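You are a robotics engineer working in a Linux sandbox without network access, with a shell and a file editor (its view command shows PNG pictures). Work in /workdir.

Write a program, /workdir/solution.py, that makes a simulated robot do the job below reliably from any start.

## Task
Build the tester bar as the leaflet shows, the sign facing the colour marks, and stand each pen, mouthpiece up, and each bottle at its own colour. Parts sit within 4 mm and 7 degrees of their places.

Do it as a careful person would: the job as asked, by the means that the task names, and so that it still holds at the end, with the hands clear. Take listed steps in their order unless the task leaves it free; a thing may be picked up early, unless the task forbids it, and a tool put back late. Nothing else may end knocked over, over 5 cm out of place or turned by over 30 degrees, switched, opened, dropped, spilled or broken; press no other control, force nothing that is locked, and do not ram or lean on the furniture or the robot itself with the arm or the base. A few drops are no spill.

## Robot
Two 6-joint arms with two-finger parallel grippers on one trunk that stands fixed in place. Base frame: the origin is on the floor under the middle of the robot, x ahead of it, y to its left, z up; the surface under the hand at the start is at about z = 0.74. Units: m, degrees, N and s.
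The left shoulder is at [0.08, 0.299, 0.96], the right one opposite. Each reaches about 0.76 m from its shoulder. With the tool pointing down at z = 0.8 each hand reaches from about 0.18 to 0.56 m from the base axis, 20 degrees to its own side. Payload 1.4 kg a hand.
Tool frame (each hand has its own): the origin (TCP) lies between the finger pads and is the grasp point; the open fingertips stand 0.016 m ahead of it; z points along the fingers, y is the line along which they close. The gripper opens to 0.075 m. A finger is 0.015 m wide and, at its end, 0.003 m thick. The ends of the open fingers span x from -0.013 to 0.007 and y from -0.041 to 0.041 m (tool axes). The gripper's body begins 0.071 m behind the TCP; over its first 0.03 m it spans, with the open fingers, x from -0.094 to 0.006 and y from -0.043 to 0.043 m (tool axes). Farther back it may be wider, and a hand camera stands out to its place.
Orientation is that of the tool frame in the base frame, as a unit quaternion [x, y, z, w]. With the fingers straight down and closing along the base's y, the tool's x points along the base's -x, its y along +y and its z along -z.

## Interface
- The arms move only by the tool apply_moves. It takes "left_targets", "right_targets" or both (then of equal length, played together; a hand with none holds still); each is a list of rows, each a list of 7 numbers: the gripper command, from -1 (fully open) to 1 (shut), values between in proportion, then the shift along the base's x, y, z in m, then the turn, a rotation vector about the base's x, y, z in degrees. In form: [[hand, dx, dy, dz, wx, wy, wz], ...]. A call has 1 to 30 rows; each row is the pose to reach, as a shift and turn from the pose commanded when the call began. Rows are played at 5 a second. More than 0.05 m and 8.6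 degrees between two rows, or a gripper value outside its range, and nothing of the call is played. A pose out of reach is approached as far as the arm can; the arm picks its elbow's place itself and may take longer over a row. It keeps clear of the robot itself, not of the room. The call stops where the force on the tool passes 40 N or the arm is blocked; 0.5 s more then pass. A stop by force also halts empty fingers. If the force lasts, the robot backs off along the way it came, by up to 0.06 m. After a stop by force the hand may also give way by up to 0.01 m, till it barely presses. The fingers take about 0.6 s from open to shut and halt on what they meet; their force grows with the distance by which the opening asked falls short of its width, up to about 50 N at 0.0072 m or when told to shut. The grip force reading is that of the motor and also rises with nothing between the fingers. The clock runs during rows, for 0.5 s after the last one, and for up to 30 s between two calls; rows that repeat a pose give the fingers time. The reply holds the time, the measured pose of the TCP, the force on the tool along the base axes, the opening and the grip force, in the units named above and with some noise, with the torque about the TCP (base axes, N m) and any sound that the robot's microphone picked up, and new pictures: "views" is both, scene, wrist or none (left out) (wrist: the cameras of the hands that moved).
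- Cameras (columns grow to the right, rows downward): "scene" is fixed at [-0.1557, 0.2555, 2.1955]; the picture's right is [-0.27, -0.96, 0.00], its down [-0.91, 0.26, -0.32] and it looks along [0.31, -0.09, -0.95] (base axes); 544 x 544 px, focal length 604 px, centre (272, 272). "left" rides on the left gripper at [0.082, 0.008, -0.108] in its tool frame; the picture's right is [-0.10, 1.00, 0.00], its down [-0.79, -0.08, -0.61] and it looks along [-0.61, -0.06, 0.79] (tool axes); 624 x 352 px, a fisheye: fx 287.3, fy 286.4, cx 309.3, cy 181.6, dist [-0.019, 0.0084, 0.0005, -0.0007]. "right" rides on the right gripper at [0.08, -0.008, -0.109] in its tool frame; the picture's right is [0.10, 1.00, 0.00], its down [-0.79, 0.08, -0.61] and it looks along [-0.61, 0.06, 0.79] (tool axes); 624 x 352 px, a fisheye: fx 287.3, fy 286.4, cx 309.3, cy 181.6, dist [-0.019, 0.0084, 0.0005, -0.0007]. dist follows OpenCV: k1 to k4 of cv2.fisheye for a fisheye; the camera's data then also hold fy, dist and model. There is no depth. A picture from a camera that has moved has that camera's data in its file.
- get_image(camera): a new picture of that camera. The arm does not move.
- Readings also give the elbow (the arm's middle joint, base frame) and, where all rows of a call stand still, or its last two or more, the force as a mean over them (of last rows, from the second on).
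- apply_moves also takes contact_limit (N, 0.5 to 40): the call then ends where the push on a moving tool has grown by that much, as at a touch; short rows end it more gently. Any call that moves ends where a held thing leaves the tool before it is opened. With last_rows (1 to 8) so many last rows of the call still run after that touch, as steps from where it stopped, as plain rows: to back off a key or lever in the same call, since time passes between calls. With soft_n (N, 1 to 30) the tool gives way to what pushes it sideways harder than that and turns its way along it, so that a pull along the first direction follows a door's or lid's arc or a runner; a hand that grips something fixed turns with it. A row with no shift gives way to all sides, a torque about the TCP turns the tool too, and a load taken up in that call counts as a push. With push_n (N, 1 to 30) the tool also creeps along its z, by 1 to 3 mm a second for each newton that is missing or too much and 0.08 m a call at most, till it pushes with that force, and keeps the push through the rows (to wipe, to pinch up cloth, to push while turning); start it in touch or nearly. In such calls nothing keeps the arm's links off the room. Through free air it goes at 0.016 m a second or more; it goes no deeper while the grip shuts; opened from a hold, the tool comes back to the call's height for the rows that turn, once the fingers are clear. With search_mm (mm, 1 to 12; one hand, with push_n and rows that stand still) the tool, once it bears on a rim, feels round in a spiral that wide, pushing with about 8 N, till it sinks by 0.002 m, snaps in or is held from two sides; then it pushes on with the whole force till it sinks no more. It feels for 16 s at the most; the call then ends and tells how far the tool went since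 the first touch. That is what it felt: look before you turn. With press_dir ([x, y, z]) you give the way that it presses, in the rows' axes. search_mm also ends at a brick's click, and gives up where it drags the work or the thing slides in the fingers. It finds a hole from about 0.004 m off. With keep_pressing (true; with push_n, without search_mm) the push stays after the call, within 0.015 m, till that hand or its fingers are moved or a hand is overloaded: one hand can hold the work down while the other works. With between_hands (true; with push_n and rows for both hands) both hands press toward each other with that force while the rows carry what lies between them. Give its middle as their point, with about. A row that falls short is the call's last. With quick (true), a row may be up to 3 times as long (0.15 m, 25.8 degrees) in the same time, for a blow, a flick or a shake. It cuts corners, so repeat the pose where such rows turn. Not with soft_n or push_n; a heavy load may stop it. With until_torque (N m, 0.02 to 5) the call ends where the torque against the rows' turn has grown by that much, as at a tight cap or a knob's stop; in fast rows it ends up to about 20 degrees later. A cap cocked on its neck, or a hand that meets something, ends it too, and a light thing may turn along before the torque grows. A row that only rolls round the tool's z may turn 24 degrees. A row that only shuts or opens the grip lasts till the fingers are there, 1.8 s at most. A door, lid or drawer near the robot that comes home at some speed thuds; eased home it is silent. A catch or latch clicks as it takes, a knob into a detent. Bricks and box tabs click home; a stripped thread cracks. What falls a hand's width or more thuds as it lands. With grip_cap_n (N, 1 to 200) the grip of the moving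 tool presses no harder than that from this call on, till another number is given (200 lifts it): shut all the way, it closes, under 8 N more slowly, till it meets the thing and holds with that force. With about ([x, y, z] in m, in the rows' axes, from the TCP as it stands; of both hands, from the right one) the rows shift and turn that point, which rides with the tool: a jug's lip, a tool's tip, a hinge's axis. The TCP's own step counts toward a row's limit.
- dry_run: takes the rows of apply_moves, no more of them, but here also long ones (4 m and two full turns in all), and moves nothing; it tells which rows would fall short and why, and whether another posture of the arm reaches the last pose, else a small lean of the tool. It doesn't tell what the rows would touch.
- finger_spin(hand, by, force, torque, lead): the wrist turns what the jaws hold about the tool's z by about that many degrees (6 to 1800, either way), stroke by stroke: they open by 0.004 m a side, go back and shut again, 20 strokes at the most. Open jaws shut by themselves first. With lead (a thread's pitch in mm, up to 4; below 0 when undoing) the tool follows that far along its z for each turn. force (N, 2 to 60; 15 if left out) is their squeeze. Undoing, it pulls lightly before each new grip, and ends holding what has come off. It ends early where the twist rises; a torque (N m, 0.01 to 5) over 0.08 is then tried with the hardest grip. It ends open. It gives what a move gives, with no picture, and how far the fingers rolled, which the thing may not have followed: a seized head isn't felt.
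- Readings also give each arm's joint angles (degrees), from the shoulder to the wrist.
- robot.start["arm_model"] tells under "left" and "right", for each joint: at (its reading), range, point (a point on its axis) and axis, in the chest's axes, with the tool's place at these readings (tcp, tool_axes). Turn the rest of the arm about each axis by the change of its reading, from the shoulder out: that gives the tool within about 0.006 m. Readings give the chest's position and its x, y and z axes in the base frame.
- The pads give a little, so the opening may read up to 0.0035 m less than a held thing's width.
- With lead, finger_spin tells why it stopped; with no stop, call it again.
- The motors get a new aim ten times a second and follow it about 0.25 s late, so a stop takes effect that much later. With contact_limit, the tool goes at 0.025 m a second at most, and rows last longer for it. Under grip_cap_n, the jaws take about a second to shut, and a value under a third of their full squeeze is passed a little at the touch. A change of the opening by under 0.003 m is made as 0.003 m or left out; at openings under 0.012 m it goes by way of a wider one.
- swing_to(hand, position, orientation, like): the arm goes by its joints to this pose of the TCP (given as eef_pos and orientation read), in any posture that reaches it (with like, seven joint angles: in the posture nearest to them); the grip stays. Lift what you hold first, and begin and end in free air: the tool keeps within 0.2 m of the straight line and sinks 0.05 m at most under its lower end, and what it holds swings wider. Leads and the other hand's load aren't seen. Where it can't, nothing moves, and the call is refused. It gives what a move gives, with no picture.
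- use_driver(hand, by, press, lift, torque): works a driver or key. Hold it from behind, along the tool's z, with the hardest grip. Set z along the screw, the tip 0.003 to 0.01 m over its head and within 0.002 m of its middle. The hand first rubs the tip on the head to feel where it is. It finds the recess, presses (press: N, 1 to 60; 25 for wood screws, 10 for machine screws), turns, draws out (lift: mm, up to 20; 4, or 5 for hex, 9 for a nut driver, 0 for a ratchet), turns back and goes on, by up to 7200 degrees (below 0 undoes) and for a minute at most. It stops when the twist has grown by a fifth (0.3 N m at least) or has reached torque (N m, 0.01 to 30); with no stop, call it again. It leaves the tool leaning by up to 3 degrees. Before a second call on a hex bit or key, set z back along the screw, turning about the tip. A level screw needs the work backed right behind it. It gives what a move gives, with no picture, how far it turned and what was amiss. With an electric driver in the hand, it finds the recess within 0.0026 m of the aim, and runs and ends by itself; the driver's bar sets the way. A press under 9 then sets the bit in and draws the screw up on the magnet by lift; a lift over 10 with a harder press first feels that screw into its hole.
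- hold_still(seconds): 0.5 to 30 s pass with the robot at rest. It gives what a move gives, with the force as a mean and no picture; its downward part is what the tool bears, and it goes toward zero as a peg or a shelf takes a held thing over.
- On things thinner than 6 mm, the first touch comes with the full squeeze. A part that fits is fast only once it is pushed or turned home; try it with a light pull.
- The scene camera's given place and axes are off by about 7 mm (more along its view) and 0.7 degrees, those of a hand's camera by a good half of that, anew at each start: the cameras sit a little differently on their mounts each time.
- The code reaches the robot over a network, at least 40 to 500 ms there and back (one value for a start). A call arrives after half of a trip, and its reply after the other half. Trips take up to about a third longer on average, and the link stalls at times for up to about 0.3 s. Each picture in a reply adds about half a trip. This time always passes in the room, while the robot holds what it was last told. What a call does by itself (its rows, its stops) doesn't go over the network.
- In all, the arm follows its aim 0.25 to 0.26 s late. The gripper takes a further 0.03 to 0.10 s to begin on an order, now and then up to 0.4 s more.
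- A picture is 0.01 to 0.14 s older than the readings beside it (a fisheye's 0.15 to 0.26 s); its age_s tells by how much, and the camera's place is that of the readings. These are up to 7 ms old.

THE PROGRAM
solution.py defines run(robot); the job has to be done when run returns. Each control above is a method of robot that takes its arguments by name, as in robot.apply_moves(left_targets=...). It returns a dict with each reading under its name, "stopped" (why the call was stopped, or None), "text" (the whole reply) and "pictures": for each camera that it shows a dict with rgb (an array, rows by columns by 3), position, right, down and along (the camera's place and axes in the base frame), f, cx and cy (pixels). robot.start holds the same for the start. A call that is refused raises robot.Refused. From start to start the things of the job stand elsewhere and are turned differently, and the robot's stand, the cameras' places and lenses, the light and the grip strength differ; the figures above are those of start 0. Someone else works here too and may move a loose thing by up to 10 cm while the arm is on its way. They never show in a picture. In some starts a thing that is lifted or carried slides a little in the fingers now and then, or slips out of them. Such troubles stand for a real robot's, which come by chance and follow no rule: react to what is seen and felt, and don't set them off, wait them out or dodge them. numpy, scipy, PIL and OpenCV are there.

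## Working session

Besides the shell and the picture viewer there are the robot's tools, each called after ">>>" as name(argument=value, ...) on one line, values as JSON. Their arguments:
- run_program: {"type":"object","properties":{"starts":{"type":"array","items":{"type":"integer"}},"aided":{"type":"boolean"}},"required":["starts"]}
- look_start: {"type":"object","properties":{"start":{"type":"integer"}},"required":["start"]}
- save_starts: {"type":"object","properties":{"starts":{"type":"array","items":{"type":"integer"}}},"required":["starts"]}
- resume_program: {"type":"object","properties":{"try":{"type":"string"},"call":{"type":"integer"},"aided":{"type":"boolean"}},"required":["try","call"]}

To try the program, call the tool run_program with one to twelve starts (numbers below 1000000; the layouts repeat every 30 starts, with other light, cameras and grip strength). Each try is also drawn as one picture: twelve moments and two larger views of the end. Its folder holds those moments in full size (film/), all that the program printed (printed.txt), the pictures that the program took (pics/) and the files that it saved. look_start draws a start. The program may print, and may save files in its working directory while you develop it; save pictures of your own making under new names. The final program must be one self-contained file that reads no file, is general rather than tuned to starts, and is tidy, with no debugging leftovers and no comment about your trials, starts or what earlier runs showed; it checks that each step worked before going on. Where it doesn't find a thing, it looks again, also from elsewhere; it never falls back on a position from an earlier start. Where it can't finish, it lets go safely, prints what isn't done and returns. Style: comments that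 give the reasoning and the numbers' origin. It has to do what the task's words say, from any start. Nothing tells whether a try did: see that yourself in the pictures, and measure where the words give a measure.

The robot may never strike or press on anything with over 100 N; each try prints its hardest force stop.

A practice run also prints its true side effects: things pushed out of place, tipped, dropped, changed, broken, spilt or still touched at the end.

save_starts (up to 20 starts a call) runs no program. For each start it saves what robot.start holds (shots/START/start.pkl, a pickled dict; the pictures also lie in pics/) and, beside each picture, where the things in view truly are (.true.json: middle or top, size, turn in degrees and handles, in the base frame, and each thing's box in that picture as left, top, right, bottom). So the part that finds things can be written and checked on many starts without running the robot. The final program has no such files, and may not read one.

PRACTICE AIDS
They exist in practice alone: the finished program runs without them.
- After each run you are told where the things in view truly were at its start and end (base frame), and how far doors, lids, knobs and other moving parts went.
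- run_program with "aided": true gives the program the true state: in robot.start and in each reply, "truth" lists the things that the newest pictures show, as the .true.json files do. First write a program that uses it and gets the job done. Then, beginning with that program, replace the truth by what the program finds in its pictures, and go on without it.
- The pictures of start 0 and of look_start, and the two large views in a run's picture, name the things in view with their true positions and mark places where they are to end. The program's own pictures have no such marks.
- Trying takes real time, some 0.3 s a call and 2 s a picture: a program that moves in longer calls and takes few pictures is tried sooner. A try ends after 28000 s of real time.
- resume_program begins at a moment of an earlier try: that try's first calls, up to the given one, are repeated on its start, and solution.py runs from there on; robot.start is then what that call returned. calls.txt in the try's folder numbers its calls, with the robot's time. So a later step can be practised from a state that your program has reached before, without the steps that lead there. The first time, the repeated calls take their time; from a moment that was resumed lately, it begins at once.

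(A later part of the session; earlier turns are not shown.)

```bash
cd /workdir && ls && wc -l src/*.py
```

```text
build.py
cal1.pkl
cal1x.pkl
dev
ev.sh
kin0.py
lay.py
lg.py
mk.sh
mont.py
old
pics
runs
sheet.py
shots
show.sh
sol_020.py
solution.py
src
start0
v
     7 src/00_head.py
   193 src/10_geom.py
   182 src/20_shapes.py
   523 src/30_vision.py
   120 src/35_bench.py
   166 src/40_arm.py
   281 src/45_rig.py
   272 src/50_plan.py
   555 src/60_job.py
  2299 total
```

```bash
cd /workdir && cat src/00_head.py src/10_geom.py src/20_shapes.py
```

```text
"""Builds the tester bar as its leaflet shows: side panels, shelf, sign, then the pens and bottles by colour.

The arms' readings are off by more than the parts' play, and the cameras give no depth. So every thing has a
model of its shape, and one filter fits these models and the robot's own errors to the edges in the pictures.
The base is first slid to where the hands reach all its holes. Each part is looked at before it is taken, is
lowered into its seat while the other hand's camera watches, and is checked once it has been let go.
"""
import collections
import contextlib
import functools
import itertools

import cv2
import numpy as np
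from scipy.optimize import linear_sum_assignment
from scipy.sparse import coo_matrix
from scipy.sparse.csgraph import dijkstra
from scipy.spatial import ConvexHull
from scipy.spatial.distance import cdist
from scipy.spatial.transform import Rotation

DEBUG = print
MM = 0.001
DEG = np.pi / 180
TABLE_Z = 0.74  # given with the robot's data; refined from the pictures
SIDES = {"left": 1, "right": -1}


class Trouble(Exception):
    """A step did not work and cannot be retried from where it stands."""


# ---------------------------------------------------------------- poses (4 x 4 matrices)

def pose(rotation=np.eye(3), position=(0, 0, 0)):
    T = np.eye(4)
    T[:3, :3], T[:3, 3] = rotation, position
    return T


def shift(x=0.0, y=0.0, z=0.0):
    return pose(position=(x, y, z))


def turn(axis, degrees):
    i, j = {"x": (1, 2), "y": (2, 0), "z": (0, 1)}[axis]
    T = np.eye(4)
    T[i, i] = T[j, j] = np.cos(degrees * DEG)
    T[j, i] = np.sin(degrees * DEG)
    T[i, j] = -T[j, i]
    return T


def flat(x, y, yaw, z=0.0):
    return shift(x, y, z) @ turn("z", yaw)


def inverse(T):
    return pose(T[:3, :3].T, -T[:3, :3].T @ T[:3, 3])


def apply(T, points):
    return np.asarray(points) @ T[:3, :3].T + T[:3, 3]


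def nudge(step):
    """Pose from a shift (m) and a rotation vector (rad)."""
    return pose(cv2.Rodrigues(np.array(step[3:], float))[0], step[:3])


def rotation_vector(T):
    return Rotation.from_matrix(T[:3, :3]).as_rotvec()


def blend(A, B, part):
    """The pose that part of the way along the straight line from A to B."""
    rotation = nudge(np.r_[0, 0, 0, rotation_vector(B @ inverse(A)) * part]) @ A
    return pose(rotation[:3, :3], A[:3, 3] + (B[:3, 3] - A[:3, 3]) * part)


def apart(A, B):
    """Distance (m) and angle (degrees) between two poses."""
    cosine = (np.sum(A[:3, :3] * B[:3, :3]) - 1) / 2
    return np.linalg.norm(A[:3, 3] - B[:3, 3]), np.arccos(np.clip(cosine, -1, 1)) / DEG


def yaw_of(T):
    return np.arctan2(T[1, 0], T[0, 0]) / DEG


def tilt_of(T):
    return np.arccos(np.clip(T[2, 2], -1, 1)) / DEG


def wrap(degrees):
    return (degrees + 180) % 360 - 180


def first(items):
    return items[0]


def unit(vectors):
    return vectors / (np.linalg.norm(vectors, axis=-1, keepdims=True) + 1e-12)


DOWN = pose(np.diag([-1.0, 1.0, -1.0]))  # fingers straight down, closing along y


def hand(position, yaw=0.0, pitch=0.0, roll=0.0):
    """Tool pose whose fingers lean from straight down by pitch, toward the heading yaw."""
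    return shift(*position) @ turn("z", yaw) @ turn("y", -pitch) @ turn("x", roll) @ DOWN


# ---------------------------------------------------------------- the arm's kinematics

# Link lengths and joint ranges are those of robot.start["arm_model"], turned into the posture
# with the upper arm upright, the forearm level and the tool down. The third of the seven
# joint readings belongs to no joint and is left out.
SHOULDER = np.array([0.06, 0.3, 0.96])
SHOULDER_OFFSET, UPPER_ARM, FOREARM, WRIST_LINK = 0.02, 0.264, (0.245, 0.06), 0.0741
WRIST_IN_TOOL = np.array([-0.044, 0.0, -0.1663])
# The elbow is straight at 14 degrees; near there a millimetre takes degrees, so 26 counts as its limit.
JOINT_MIN = np.array([-148.0, -88, 26, -88, 2, -118])
JOINT_MAX = np.array([173.0, 118, 175, 88, 178, 118])
STRETCH = np.array([0, 0, 10, 0, 0, 0])  # how far it may go beyond that


def shoulder(side):
    return SHOULDER * [1, SIDES[side], 1]


def heading(side, point):
    """Direction (degrees) in which the arm's first axis sees a point."""
    away = np.asarray(point)[:2] - shoulder(side)[:2]
    return np.arctan2(away[1], away[0]) / DEG


def link_frames(side, q):
    """Frames of the six joints and of the tool."""
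    s = SIDES[side]
    steps = [shift(*shoulder(side)) @ turn("z", -s * q[0]),
             shift(SHOULDER_OFFSET) @ turn("y", q[1]),
             shift(z=UPPER_ARM) @ turn("y", q[2] - 90),
             shift(FOREARM[0], 0, FOREARM[1]) @ turn("y", q[3] - 90),
             shift(z=-WRIST_LINK) @ turn("x", s * (q[4] - 90)),
             turn("z", s * q[5]),
             DOWN @ shift(*-WRIST_IN_TOOL)]
    return list(itertools.accumulate(steps, np.matmul))


def forward(side, q):
    return link_frames(side, q)[-1]


def joint_twists(side, q):
    """Per radian of each joint (columns): the velocity at the origin and the spin."""
    s, frames = SIDES[side], link_frames(side, q)
    axes = np.array([sign * F[:3, k] for F, (sign, k) in
                     zip(frames, [(-s, 2), (1, 1), (1, 1), (1, 1), (s, 0), (s, 2)])])
    origins = np.array([F[:3, 3] for F in frames[:6]])
    return np.hstack([np.cross(origins, axes), axes]).T


def solve_joints(side, T):
    """Joint angles (elbow up) for a tool pose or an array of them; out of reach, those of the stretched arm."""
    s, R = SIDES[side], T[..., :3, :3]
    x, y, z = np.moveaxis(R @ WRIST_IN_TOOL + T[..., :3, 3] - shoulder(side), -1, 0)
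    azimuth = np.arctan2(y, x)
    (xx, xy, xz), (yx, yy, yz), (_, _, zz) = np.moveaxis(R @ DOWN[:3, :3], (-2, -1), (0, 1))
    cos, sin = np.cos(azimuth), np.sin(azimuth)
    pitch = np.arctan2(cos * xz + sin * yz, zz)
    out, up = np.hypot(x, y) - SHOULDER_OFFSET + WRIST_LINK * np.sin(pitch), z + WRIST_LINK * np.cos(pitch)
    forearm = np.hypot(*FOREARM)
    bend = np.arccos(np.clip((out ** 2 + up ** 2 - UPPER_ARM ** 2 - forearm ** 2) / (2 * UPPER_ARM * forearm), -1, 1))
    lean = np.arctan2(out, up) - np.arctan2(forearm * np.sin(bend), UPPER_ARM + forearm * np.cos(bend))
    elbow = bend + np.arctan2(FOREARM[1], FOREARM[0])
    return np.stack([-s * azimuth, lean, elbow, np.pi + pitch - lean - elbow,
                     np.pi / 2 - s * np.arcsin(np.clip(cos * yz - sin * xz, -1, 1)),
                     s * np.arctan2(cos * yx - sin * xx, cos * yy - sin * xy)], -1) / DEG


def joint_room(q):
    """Degrees to the nearest joint limit."""
    return np.minimum(q - JOINT_MIN, JOINT_MAX - q).min(-1)


def strain(q):
    """Cost of a posture: it grows near the joints' limits, and a little as the wrist turns aside."""
    room = joint_room(q)
    cost = (np.maximum(16 - room, 0) / 10) ** 2 + ((q[..., 4] - 90) / 60) ** 2 + (q[..., 5] / 200) ** 2
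    return np.where(room > 2, cost, np.inf)


def tool_jacobian(side, q, point):
    """Velocity of a point on the tool and its spin, per radian of each joint."""
    twists = joint_twists(side, q)
    return np.vstack([twists[:3] + np.cross(twists[3:].T, point).T, twists[3:]])



# ---------------------------------------------------------------- the things, as convex solids

# Sizes are in mm, measured from the hand cameras' pictures. Colours are typical RGB values;
# only their ratios are used, so the light and the camera's cast do not matter.
TABLE = (170, 182, 155)
WOOD, BLOCK, HOLE, SLOT = (205, 155, 100), (165, 118, 72), (115, 80, 48), (60, 42, 26)
DARK, WHITE, SILVER, IVORY = (52, 52, 54), (228, 224, 216), (180, 178, 168), (205, 195, 170)
COLOURS = {"brown": (112, 72, 50), "green": (50, 145, 95), "yellow": (240, 210, 85),
           "red": (170, 52, 58), "blue": (58, 88, 160)}  # in the leaflet's order
UNREAD = (115, 105, 90)  # stands for a colour that has not been read yet

BASE_HEIGHT = 21.5
PITCH = 40.0  # from hole to hole
PEN_ROW, BOTTLE_ROW = 9.8, -32.4
SLOT_X, SLOT_Y = 112.0, 21.9
PANEL_BODY, TAB_TOP, PANEL_TOP = 62.0, 74.5, 88.0
TAB_Y, FORK_Y = -12.0, 22.0
PEN_RADIUS, PEN_LENGTH = 7.0, 128.0
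BOTTLE_RADIUS, BOTTLE_HEIGHT = 11.0, 62.0
SIGN_HEIGHT, NOTCH = 88.0, 8.0


class Solid:
    """A convex piece of one colour, with sample points along its edges."""

    def __init__(self, corners, colour, print_only=False, role=None, edges=True, glossy=False):
        corners = np.array(corners, float) * MM
        self.colour, self.print_only, self.role, self.glossy = colour, print_only, role, glossy
        hull = ConvexHull(corners)
        _, first, face = np.unique(hull.equations.round(5) + 0.0, axis=0, return_index=True, return_inverse=True)
        self.normals, self.offsets = hull.equations[first, :3], -hull.equations[first, 3]
        self.corners = corners[hull.vertices]
        self.centre = (corners.min(0) + corners.max(0)) / 2
        self.radius = np.linalg.norm(corners - self.centre, axis=1).max()
        samples = []  # point, step along the edge, the two faces' normals
        for i, k in itertools.product(range(len(face) if edges else 0), range(3)):
            j = hull.neighbors[i, k]
            if i < j and face[i] != face[j]:
                a, b = corners[np.delete(hull.simplices[i], k)]
                n = int(np.ceil(np.linalg.norm(b - a) / (1.5 * MM)))
                samples += [[a + (b - a) * (m + 0.5) / n, (b - a) / n, self.normals[face[i]], self.normals[face[j]]]
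                            for m in range(n)]
        self.samples = np.reshape(samples, (-1, 4, 3))

    def distance(self, points):
        """Signed distance of points from the surface (a little too short off the corners)."""
        return (points @ self.normals.T - self.offsets).max(-1)


def box(x, y, z, colour, **options):
    return Solid(list(itertools.product(x, y, z)), colour, **options)


def ring(radius, z, x=0.0, y=0.0):
    angles = np.arange(20) * 18 * DEG  # 20 corners, 0.6 % out, straddle the true circle
    return [(x + 1.006 * radius * np.cos(a), y + 1.006 * radius * np.sin(a), z) for a in angles]


def drum(radius, z, colour, x=0.0, y=0.0, **options):
    return Solid(ring(radius, z[0], x, y) + ring(radius, z[1], x, y), colour, **options)


def span(middle, half):
    return middle - half, middle + half


def printed(z):
    """Holes and prints are drawn as patches that stand a hair proud of their face."""
    return z - 1.5, z + 0.03


def base_shape():
    """Origin in the middle of the top; the colour marks lie toward -y."""
    solids = [box(span(0, 130), span(0, 60), (-BASE_HEIGHT, 0), WOOD)]
    for k, name in enumerate(COLOURS):
        x = (k - 2) * PITCH
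        solids += [drum(7.4, printed(0), HOLE, x, PEN_ROW, print_only=True),
                   drum(11.3, printed(0), HOLE, x, BOTTLE_ROW, print_only=True),
                   box(span(x, 16), (-58.5, -47.7), printed(0), COLOURS[name], print_only=True)]
    return solids + [box(span(x, 3.1), span(SLOT_Y, 30.3), printed(0), SLOT, print_only=True)
                     for x in (-SLOT_X, SLOT_X)]


def panel_shape():
    """Origin in the middle of the foot; the fork lies toward +y."""
    def tongue(middle, half, top):
        rings = [(PANEL_BODY - 2, 0), (top - 1.5, 0), (top, 0.8)]  # chamfered tip
        return Solid([(x, y, z) for z, cut in rings for x in span(0, 3 - cut) for y in span(middle, half - cut)],
                     DARK, glossy=True)
    return [box(span(0, 3), span(0, 30), (0, PANEL_BODY), DARK, glossy=True), tongue(TAB_Y, 8, TAB_TOP),
            tongue(FORK_Y - 5.25, 2.75, PANEL_TOP), tongue(FORK_Y + 5.25, 2.75, PANEL_TOP)]


def shelf_shape():
    """Origin in the middle of the underside."""
    gap = (95, 90, 75)
    return ([box(span(0, 124), span(0, 21), (0, 6), WHITE)]
            + [drum(7.5, printed(6), gap, k * PITCH, print_only=True) for k in range(-2, 3)]
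            + [box(span(x, 3.4), span(0, 8.4), printed(6), gap, print_only=True) for x in (-SLOT_X, SLOT_X)])


def sign_shape():
    """Origin in the middle of the lower edge; the print faces -y."""
    face = (200, 197, 190)
    solids = [box(span(0, 124), span(0, 2), (NOTCH, SIGN_HEIGHT), face)]
    solids += [box(x, span(0, 2), (0, NOTCH + 1), face) for x in ((-124, -115.5), (-108.5, 108.5), (115.5, 124))]
    return solids + [box(span((k - 2) * PITCH, 17), (-2.03, -0.5), (29.5, 53.5), colour, print_only=True)
                     for k, colour in enumerate(COLOURS.values())]


def pen_shape():
    """Origin in the middle of the foot."""
    bands = [(0, 3, SILVER), (3, 58.5, UNREAD), (58.5, 73.8, SILVER), (73.8, 106, UNREAD), (106, 112, SILVER)]
    return ([drum(PEN_RADIUS - 0.3, (low, high), colour, role=0 if colour is UNREAD else None) for low, high, colour in bands]
            + [drum(4.2, (112, PEN_LENGTH - 0.7), (35, 35, 35))])


def bottle_shape(colour):
    """Origin in the middle of the foot."""
    radius = BOTTLE_RADIUS - 0.1  # round things darken toward their outline and so look a little thinner
    return [drum(radius, (0.4, 3.6), IVORY), drum(radius, (3.6, 36), colour, role=0),
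            Solid(ring(radius, 36) + ring(radius, 39.8) + ring(7.9, 42.1), IVORY),
            Solid(ring(7.6, 42.1) + ring(7.3, BOTTLE_HEIGHT - 3) + ring(5, BOTTLE_HEIGHT - 0.3), colour, role=0)]


def block_shape(length, width, height):
    return [box(span(0, length / 2), span(0, width / 2), (0, height), BLOCK)]


def rest_shape():
    return [box(span(x, 6), span(0, 30), (0, 14), BLOCK) for x in (-60, 60)] + [box(span(0, 80), span(0, 8), (0, 4), BLOCK)]


def leaflet_shape():
    """An A3 board that leans back by 31 degrees. Origin on the table, under its lower edge."""
    def patch(x, up, slope, colour, depth=(-0.1, 1)):
        corners = [(a, b, c + slope * (a - x[0])) for a in x for b in depth for c in up]
        return Solid(apply(shift(z=4) @ turn("x", -31), corners), colour, print_only=depth[0] < 0, edges=False)
    ink, pale, grey = (110, 108, 102), (180, 160, 130), (135, 127, 115)
    prints = [((-195, -26), (269, 289), 0, grey), ((-186, -112), (182, 207), -0.29, (135, 108, 72)),
              ((123, 191), (207, 228), -0.29, ink), ((-176, -120), (64, 93), -0.29, grey),
              ((-82, -12), (49, 84), -0.29, grey), ((14, 92), (47, 102), -0.29, (105, 95, 78)),
              ((106, 196), (40, 81), 0, (138, 124, 102))]  # the title and the darker drawings
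    prints += [(span(x, 37), span(up, 12), -0.29, pale) for x, up in ((-49, 181), (51, 185), (151, 174), (-149, 49), (-49, 49))]
    prints += [(span(x, 6), span(up, 11), 0, ink) for x, up in  # the steps' numbers
               ((-192, 251), (-91, 251), (9, 251), (109, 251), (-192, 121), (-91, 121))]
    return [patch(span(0, 210), (0, 297), 0, (215, 212, 200), (0, 4))] + [patch(*args) for args in prints]


# The finger's sections from its tip back: tool z, the span in tool x, the thickness.
FINGER = [(16, -6, 6.5, 2.7), (-1, -19, 7.5, 3.6), (-30, -40, 8, 13.5), (-42, -58, 9, 21), (-54, -90, 10, 25),
          (-66, -92, 10, 26)]


def finger_shape(sign):
    """Origin on the gripping face; the finger's back lies toward sign * y."""
    def section(z, low, high, thick):
        return [(x, sign * y, z) for x in (low, high) for y in (0, thick)]
    return [Solid(section(*a) + section(*b), DARK, edges=b[0] >= -30) for a, b in zip(FINGER, FINGER[1:])]


def palm_shape():
    """The gripper's body and the two motors behind it, in the tool's frame."""
    return [box((-94, 8), span(0, 46), (-100, -66), DARK, edges=False), drum(30, (-195, -100), DARK, -44, edges=False)]


def link_shapes():
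    """The upper arm and the forearm, in the frames of their joints."""
    return [box(span(0, 45), span(0, 45), (-50, 310), DARK, edges=False), box((-45, 285), span(0, 40), (20, 100), WHITE, edges=False)]


def skin(solids, spacing):
    """Points on the surfaces of solids, some mm apart, for telling clearances."""
    points = []
    for solid in solids:
        for a, b, c in () if solid.print_only else solid.corners[ConvexHull(solid.corners).simplices]:
            n = int(max(np.linalg.norm([b - a, c - a, c - b], axis=1)) / (0.7 * spacing * MM)) + 1
            points += [a + (b - a) * i / n + (c - a) * j / n for i in range(n + 1) for j in range(n + 1 - i)]
    points = np.vstack([solid.corners for solid in solids] + [points])
    return points[np.unique(np.round(points / (spacing * MM)), axis=0, return_index=True)[1]]
```

```bash
cd /workdir && cat src/50_plan.py
```

```text
# ---------------------------------------------------------------- ways to handle each kind of part

# Heights from the base's top, as the cameras see them. Parts come to rest on its rims 1 mm above that.
SLOT_FLOOR, PEN_FLOOR, BOTTLE_FLOOR, RIM = -13.5, -5.0, -9.5, 1.0
SHELF_LEVEL, FORK = SLOT_FLOOR + PANEL_BODY, PANEL_TOP - PANEL_BODY
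HOVER_UP, HOVER_BACK = 0.012, 0.022  # a carried part stops this far over its first gate, and drawn back along the fingers


class Kind:
    """How a kind of part is gripped and brought to its seat. Lengths are given in mm.

    Gates are the heights over the seat at which the part has to enter something; ends are its
    points that do so; sides are the headings, in the seat's frame, along which it is best watched."""

    def __init__(self, width, opening, grasps, gates, sides, lift=None, ends=((0, 0, 0),), spins=(0,), seat_spins=(0,), tips=(0,)):
        self.width, self.opening, self.sides = width * MM, opening * MM, np.array(sides)
        self.gates, self.ends = np.array(gates) * MM, np.array(ends) * MM
        self.grasps = [hand(np.array(point) * MM, yaw, pitch) @ shift(z=0 if lift else -FINGERTIP) for _, point, yaw, pitch in grasps]
        self.picks, self.puts = list(itertools.product(spins, tips)), seat_spins
        self.pick_costs = np.array([[grasp[0] + tip / 6 for _, tip in self.picks] for grasp in grasps])
        self.put_costs = np.array([(min(abs(spin), 180 - spin) / 20) ** 2 for spin in self.puts])
        self.pick_poses = np.array([[self.pick_way(grasp, *pick, lift) for pick in self.picks] for grasp in self.grasps])
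        self.homes = np.array([[[turn("z", spin) @ grasp @ shift(z=-back) for back in (HOVER_BACK, 0, 0, 0.05)]
                                for spin in self.puts] for grasp in self.grasps])

    @staticmethod
    def pick_way(grasp, spin, tip, lift):
        """Tool poses in the part's frame: standing off, near the part, at it, holding it, having drawn it out.

        A sign beyond the upright hand's reach is tipped toward the robot, about its block's front edge."""
        edge = shift(0, -25 * MM, -6 * MM)
        tipped = edge @ turn("x", tip) @ inverse(edge)
        entry = pose((tipped @ grasp)[:3, :3], grasp[:3, 3])
        drawn = tipped @ shift(z=lift * MM) @ grasp if lift else entry @ shift(z=-0.04)
        return turn("z", spin) @ np.array([entry @ shift(z=-0.08), entry @ shift(z=-0.03), entry, tipped @ grasp, drawn])

    def put_poses(self, seat, grasp=slice(None)):
        """Tool poses for each spin at a seat: hovering, at the first gate, home, withdrawn."""
        return np.array([shift(z=height) for height in (self.gates[0] + HOVER_UP, self.gates[0], 0, 0)]) @ seat @ self.homes[grasp]


LONG = [(-SLOT_X, 0, 0), (SLOT_X, 0, 0)]
ROUND = dict(sides=(120, 150, 60, 30), seat_spins=(0, -10, 10, -22, 22))
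SEATS = {"side panel": dict(gates=[RIM - SLOT_FLOOR], sides=(0, 180), ends=[(0, -30, 0), (0, 30, 0)]),
         "shelf": dict(gates=[TAB_TOP - PANEL_BODY], sides=(90, -90), ends=LONG, seat_spins=(0, 180)),
         "sign": dict(gates=[FORK + NOTCH, FORK, NOTCH], sides=(90, -90), ends=LONG),
         "pen": dict(gates=[SHELF_LEVEL + 6 - PEN_FLOOR, RIM - PEN_FLOOR], **ROUND),
         "bottle": dict(gates=[RIM - BOTTLE_FLOOR], **ROUND)}

# A grasp is its cost, the TCP in the part's frame, and the hand's heading and pitch there. The heights
# keep the fingertips clear of the base (panel), the table (shelf), the shelf (pen) and the bottle's shoulder.
# A bottle is taken by its cap, as the fingers' wide roots then pass over the pen behind it. Pitched
# farther along the shelf or the sign, the gripper's body or the camera would come down on it.
KINDS = {
    "side panel": Kind(6, 26, [((pitch / 45) ** 2, (0, -4, 46), yaw, pitch) for yaw in (90, -90) for pitch in (0, 15, 30, 45)],
                       lift=35, **SEATS["side panel"]),
    "shelf": Kind(42, 62, [((pitch / 35) ** 2, (0, 0, 6.5), 0, pitch) for pitch in (0, 15, 30, -12, -24)],
                  lift=30, spins=(0, 180), **SEATS["shelf"]),
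    "sign": Kind(4, 26, [((pitch / 35) ** 2, (0, 0, 78), yaw, pitch) for yaw in (0, 180) for pitch in (-22, -11, 0, 15, 30, 38)],
                 lift=30, tips=range(0, 31, 3), **SEATS["sign"]),
    "pen": Kind(14, 32, [(((pitch - 30) / 22) ** 2, (0, 0, 95), 90, pitch) for pitch in range(25, 66, 5)],
                lift=45, spins=range(0, 360, 12), **SEATS["pen"]),
    "bottle": Kind(14.6, 30, [(((pitch - 40) / 20) ** 2, (0, 0, 60.5), 90, pitch) for pitch in (32, 40, 48, -20)],
                   lift=30, spins=range(0, 360, 12), **SEATS["bottle"]),
}

# A fallen part is taken with the fingertips, whose place is given here, just over the table. The hand leans toward
# the part's foot by the 33 degrees that its body allows, so that it is short of level once the part is upright.
# The other slants only serve to lay the part down again where it can be taken that way.
SLANTS = ([(0, 1, 57), (0.5, 1, 65), (1, 1, 75)] + [(2, 1, pitch) for pitch in (90, 105, 120, 135)]
          + [(2, -1, -pitch) for pitch in (45, 60, 75, 90, 105, 120)])
FALLEN_KINDS = {
    "side panel": Kind(60, 75, [(cost, (0, 0, 40), yaw + 90 * side, pitch) for cost, side, pitch in SLANTS
                                for yaw in (90, -90) if 60 <= abs(pitch) <= 120], **SEATS["side panel"]),
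    "shelf": Kind(42, 62, [((pitch / 35) ** 2, (0, 0, 1 + abs(pitch) / 20), 0, pitch) for pitch in (0, 15, 30, -15)],
                  spins=(0, 180), **SEATS["shelf"]),
    "pen": Kind(14, 32, [(cost, (0, 3.5, 88), 90 * side, pitch) for cost, side, pitch in SLANTS], **SEATS["pen"]),
    "bottle": Kind(14.6, 30, [(cost, (0, 5, 51), 90 * side, pitch) for cost, side, pitch in SLANTS], **SEATS["bottle"]),
}


def kind_of(part):
    return (FALLEN_KINDS if part.fallen else KINDS)[part.name]


Plan = collections.namedtuple("Plan", "cost arm grasp pick put")
NO_PLAN = Plan(np.inf, None, 0, 0, 0)

# The base is too wide for the fingers. They go 5 mm into two bottle holes, or into one and before the front edge.
# Each grip is the opening before and the width after shutting, the tool's pose, and a cost.
BASE_GRIPS = [(np.array(widths) * MM, hand(np.array([x, y, -5]) * MM, yaw + flip, pitch) @ shift(z=-FINGERTIP), cost + (pitch - 15) ** 2 / 900)
              for xs, y, yaw, widths, cost in (((-40, 0, 40), BOTTLE_ROW, 90, (75, 60), 0),
                                               ((-80, -40, 0, 40, 80), -52, 0, (36, 18), 0.5))
              for x in xs for flip in (0, 180) for pitch in (0, 18, 36)]


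class Planner(Rig):
    """Chooses the arm and the grasp for each part, and where the base is to lie for all of them."""

    def __init__(self, robot):
        super().__init__(robot)
        self.shunned = collections.Counter()  # extra cost of the grasps that went wrong

    def seat(self, part):
        """The part's place in the base's frame, as the leaflet shows it."""
        if part.name == "side panel":
            place = (SLOT_X * (2 * self.bench.panels.index(part) - 1), SLOT_Y, SLOT_FLOOR)
        elif part.name == "shelf":
            place = (0, SLOT_Y + TAB_Y, SHELF_LEVEL)
        elif part.name == "sign":
            place = (0, SLOT_Y + FORK_Y, SHELF_LEVEL - NOTCH)
        else:
            row = (PEN_ROW, PEN_FLOOR) if part.name == "pen" else (BOTTLE_ROW, BOTTLE_FLOOR)
            place = (PITCH * (list(COLOURS).index(part.colour) - 2), *row)
        return shift(*np.array(place) * MM)

    def penalty(self, arm, postures, opening, obstacles):
        """Cost of passing near things; some grasps are meant to come within 4 mm of the table."""
        least = min(self.clearance(arm, q, opening, obstacles, floor=TABLE_Z - 0.01) for q in postures)
        return np.inf if least < 2.5 * MM else max(0, 1 - least / (14 * MM)) ** 2 * 5

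    def picks(self, part):
        """Postures and costs of taking a part, by arm, grasp and pick. A part in hand keeps its grasp."""
        kind = kind_of(part)
        postures = np.array([arm.solve(part.world @ kind.pick_poses) for arm in self.arms])
        costs = strain(postures).max(-1) + kind.pick_costs
        for k, arm in enumerate(self.arms):
            costs[k] += np.array([self.shunned[part, arm, grasp] for grasp in range(len(kind.grasps))])[:, None]
            if arm.held is part:
                costs[:], costs[k, arm.plan.grasp, 0] = np.inf, 0
                break
            if arm.held:
                costs[k] = np.inf
        return postures, costs

    def choose(self, part, seat=None):
        """The cheapest way to take a part and, given a seat, to bring it there. Room is only checked for the favourites."""
        kind = kind_of(part)
        obstacles = self.obstacles([part] + [part.parent] * (part.parent is not self.bench.base))
        pick_postures, pick_costs = self.picks(part)
        put_postures = np.array([arm.solve(kind.put_poses(part.world if seat is None else seat)) for arm in self.arms])
        put_costs = strain(put_postures).max(-1) + kind.put_costs
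        if seat is not None and tilt_of(seat) > 45:  # a part that is laid down cannot be spun about its length
            put_costs[..., 1:] = np.inf
        postures, costs, checked = (pick_postures, put_postures), (pick_costs, put_costs), set()
        if any(arm.held is part for arm in self.arms):
            checked.update((0, *index) for index in np.ndindex(pick_costs.shape))
        if seat is None:
            put_costs[:] = 0
            checked.update((1, *index) for index in np.ndindex(put_costs.shape))
        while True:
            total = pick_costs.min(-1) + put_costs.min(-1)
            k, grasp = np.unravel_index(total.argmin(), total.shape)
            if total[k, grasp] == np.inf:
                return NO_PLAN
            best = [(stage, k, grasp, costs[stage][k, grasp].argmin()) for stage in (0, 1)]
            if checked.issuperset(best):
                return Plan(total[k, grasp], self.arms[k], grasp, best[0][3], best[1][3])
            stage, *index = next(option for option in best if option not in checked)
            costs[stage][tuple(index)] += self.penalty(self.arms[k], postures[stage][tuple(index)], kind.opening, obstacles)
            checked.add((stage, *index))

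    def rehearse(self, parts, base_pose, skip=()):
        """Cost of bringing these parts to the base if it lay there, and some bottles stood elsewhere."""
        base = self.bench.base
        kept = [(node, (node.parent, node.local, node.lost)) for node in [base, *parts, *skip]]
        base.local, total = inverse(base.parent.world) @ base_pose, 0.0
        for bottle in skip:
            bottle.lost = True
        for part in parts:
            if part not in skip and not part.lost and not part.fallen and total < np.inf:
                total += self.choose(part, base_pose @ self.seat(part)).cost
                part.parent, part.local = base, self.seat(part)
        for node, state in kept:
            node.parent, node.local, node.lost = state
        return total

    def outline(self, root):
        """Points round a thing's shadow on the table."""
        corners = np.vstack([apply(body.world, body.corners)[:, :2] for body in self.bench.family(root)])
        corners = corners[ConvexHull(corners).vertices]
        return np.vstack([np.linspace(a, b, int(np.linalg.norm(b - a) / 0.01) + 1, endpoint=False)
                          for a, b in zip(corners, np.roll(corners, -1, 0))])

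    @staticmethod
    def base_gaps(poses, points):
        """Distances of points on the table from the base's outline, for each of its poses."""
        local = (points - poses[:, None, :2, 3]) @ poses[:, :2, :2]
        beyond = np.abs(local) - (0.13, 0.06)
        return np.linalg.norm(np.maximum(beyond, 0), axis=-1) + np.minimum(beyond.max(-1), 0)

    def plan_slide(self, parts):
        """The poses through which to slide the base to a good place, and the bottles that are in its way."""
        bench, now = self.bench, self.bench.base.world
        axes = [c + 0.015 * np.arange(min((low - c) // 0.015, 0), max((high - c) // 0.015, 0) + 1)
                for c, low, high in zip(now[:2, 3], (0.27, -0.08), (0.54, 0.36))] + [yaw_of(now) + np.arange(0, 360, 7.5)]
        poses = np.array([flat(*place, now[2, 3]) for place in itertools.product(*axes)])
        start = np.abs(poses - now).sum((1, 2)).argmin()
        standing = [root for root in bench.standing() if root is not bench.base]
        bottles = [root for root in standing if root.name == "bottle" and not root.fallen]
        points = np.vstack([self.outline(root) for root in standing if root not in bottles])
        # A bottle that only the steep grasp can take has to be stood elsewhere first, wherever the base goes.
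        awkward = [bottle for bottle in bottles if self.choose(bottle).cost > 9]
        bottles = [bottle for bottle in bottles if bottle not in awkward]
        gap = np.concatenate([self.base_gaps(some, points).min(1) for some in np.array_split(poses, 60)])
        bottle_gaps = self.base_gaps(poses, np.reshape([bottle.world[:2, 3] for bottle in bottles], (-1, 2))) - BOTTLE_RADIUS * MM
        # The dragged base strays by about a centimetre. Its middle has to stay well on the table.
        free = (gap > min(6 * MM, gap[start] - MM)) & (bench.over_table(poses[:, :2, 3]) > min(0.05, bench.over_table(now[:2, 3]) - MM))
        toll = 1 + 12 * np.maximum(1 - gap / 0.02, 0) ** 2 + 2 * (bottle_gaps < 0.02).sum(1)
        grid = np.arange(len(poses)).reshape([len(axis) for axis in axes])
        links = []
        for step in itertools.product((-1, 0, 1), repeat=3):
            inner = tuple(slice(max(k, 0), n + min(k, 0)) for k, n in zip(step[:2], grid.shape))
            a, b = grid[inner].ravel(), np.roll(grid, step, (0, 1, 2))[inner].ravel()
            links.append(np.c_[a, b, np.linalg.norm(step) * (toll[a] + toll[b]) / 2][free[a] & free[b] & (a != b)])
        a, b, length = np.vstack(links).T
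        lengths, before = dijkstra(coo_matrix((length, (a.astype(int), b.astype(int))), (len(poses),) * 2),
                                   indices=start, return_predecessors=True)
        # Where it is to stay, all of its holes have to be over the table, and the marks toward the robot.
        holes = poses @ np.array([[x, y, 0, 1] for x in (-0.11, 0.11) for y in (-0.03, 0.04)]).T
        goals = np.flatnonzero((lengths < np.inf) & (poses[:, 0, 1] > 0) & (poses[:, 0, 3] < 0.5)
                               & (bench.over_table(holes[:, :2].transpose(0, 2, 1)).min(1) > 0))
        costs = 0.06 * lengths[goals] + 1.5 * (bottle_gaps[goals] < 0.035).sum(1) + 3 * np.maximum(1 - gap[goals] / 0.03, 0)
        for part in [part for part in parts if part not in awkward and not part.lost and not part.fallen]:
            kind, seats = kind_of(part), poses[goals] @ self.seat(part)
            cheapest = np.full(len(goals), np.inf)
            for arm, picks in zip(self.arms, self.picks(part)[1].min(-1)):
                for grasp in np.flatnonzero(picks < picks.min() + 2):
                    q = arm.solve(kind.put_poses(seats[:, None, None], grasp)[:, :, ::2])
                    cheapest = np.minimum(cheapest, picks[grasp] + (strain(q).max(-1) + kind.put_costs).min(1))
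            goals, costs = goals[cheapest < np.inf], (costs + cheapest)[cheapest < np.inf]
        # So far only reach was weighed; the best of these places are rehearsed with all that stands around.
        tried, options = [], []
        for goal in goals[np.argsort(costs)]:
            if len(options) == 3 or len(tried) == 40:
                break
            if any(np.all(np.less(apart(poses[goal], other), (0.025, 10))) for other in tried):
                continue
            tried.append(poses[goal])
            way = [goal]
            while way[0] != start:
                way.insert(0, before[way[0]])
            blocking = awkward + [bottle for bottle, gaps in zip(bottles, bottle_gaps[way].T)
                                  if len(way) > 1 and (gaps.min() < min(0.016, gaps[0] - MM) or gaps[-1] < 0.025)]
            cost = self.rehearse(parts, poses[goal], blocking) + 0.06 * lengths[goal] + 2.5 * len(blocking)
            if cost < np.inf:
                options.append((cost, poses[way], blocking))
        if not options:
            raise Trouble("there is no place for the base from which all parts can be reached")
        return min(options, key=first)[1:]

    def plan_stroke(self, way):
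        """The grip that takes the base farthest along its way: the arm, the widths, the grip, the poses."""
        obstacles, options = self.obstacles([self.bench.base]), []
        for arm, (widths, grip, cost) in itertools.product([arm for arm in self.arms if not arm.held], BASE_GRIPS):
            q = arm.solve(np.r_[[way[0] @ shift(z=0.045) @ grip], way @ grip])
            good = np.cumprod((joint_room(q) > 6) & (np.abs(q[:, 4] - 90) < 40)).sum()
            if good > 2:
                options.append((good - 2 * cost - 2 * strain(q[:good]).mean(), good, arm, widths, grip, q))
        best = (-np.inf,)
        for merit, good, arm, widths, grip, q in sorted(options, key=lambda option: -option[0]):
            if merit > best[0]:
                # What stands on the base rides along, so it only counts at the first pose.
                clear = next((k for k in range(good) if self.clearance(
                    arm, q[k], widths[0], obstacles if k < 2 else self.obstacles(self.bench.family(self.bench.base))) < 6 * MM), good)
                if clear > 2 and merit - good + clear > best[0]:
                    best = (merit - good + clear, arm, widths, grip, way[:clear - 1])
        if len(best) == 1:
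            raise Trouble("no hand can get a hold of the base")
        return best[1:]
```

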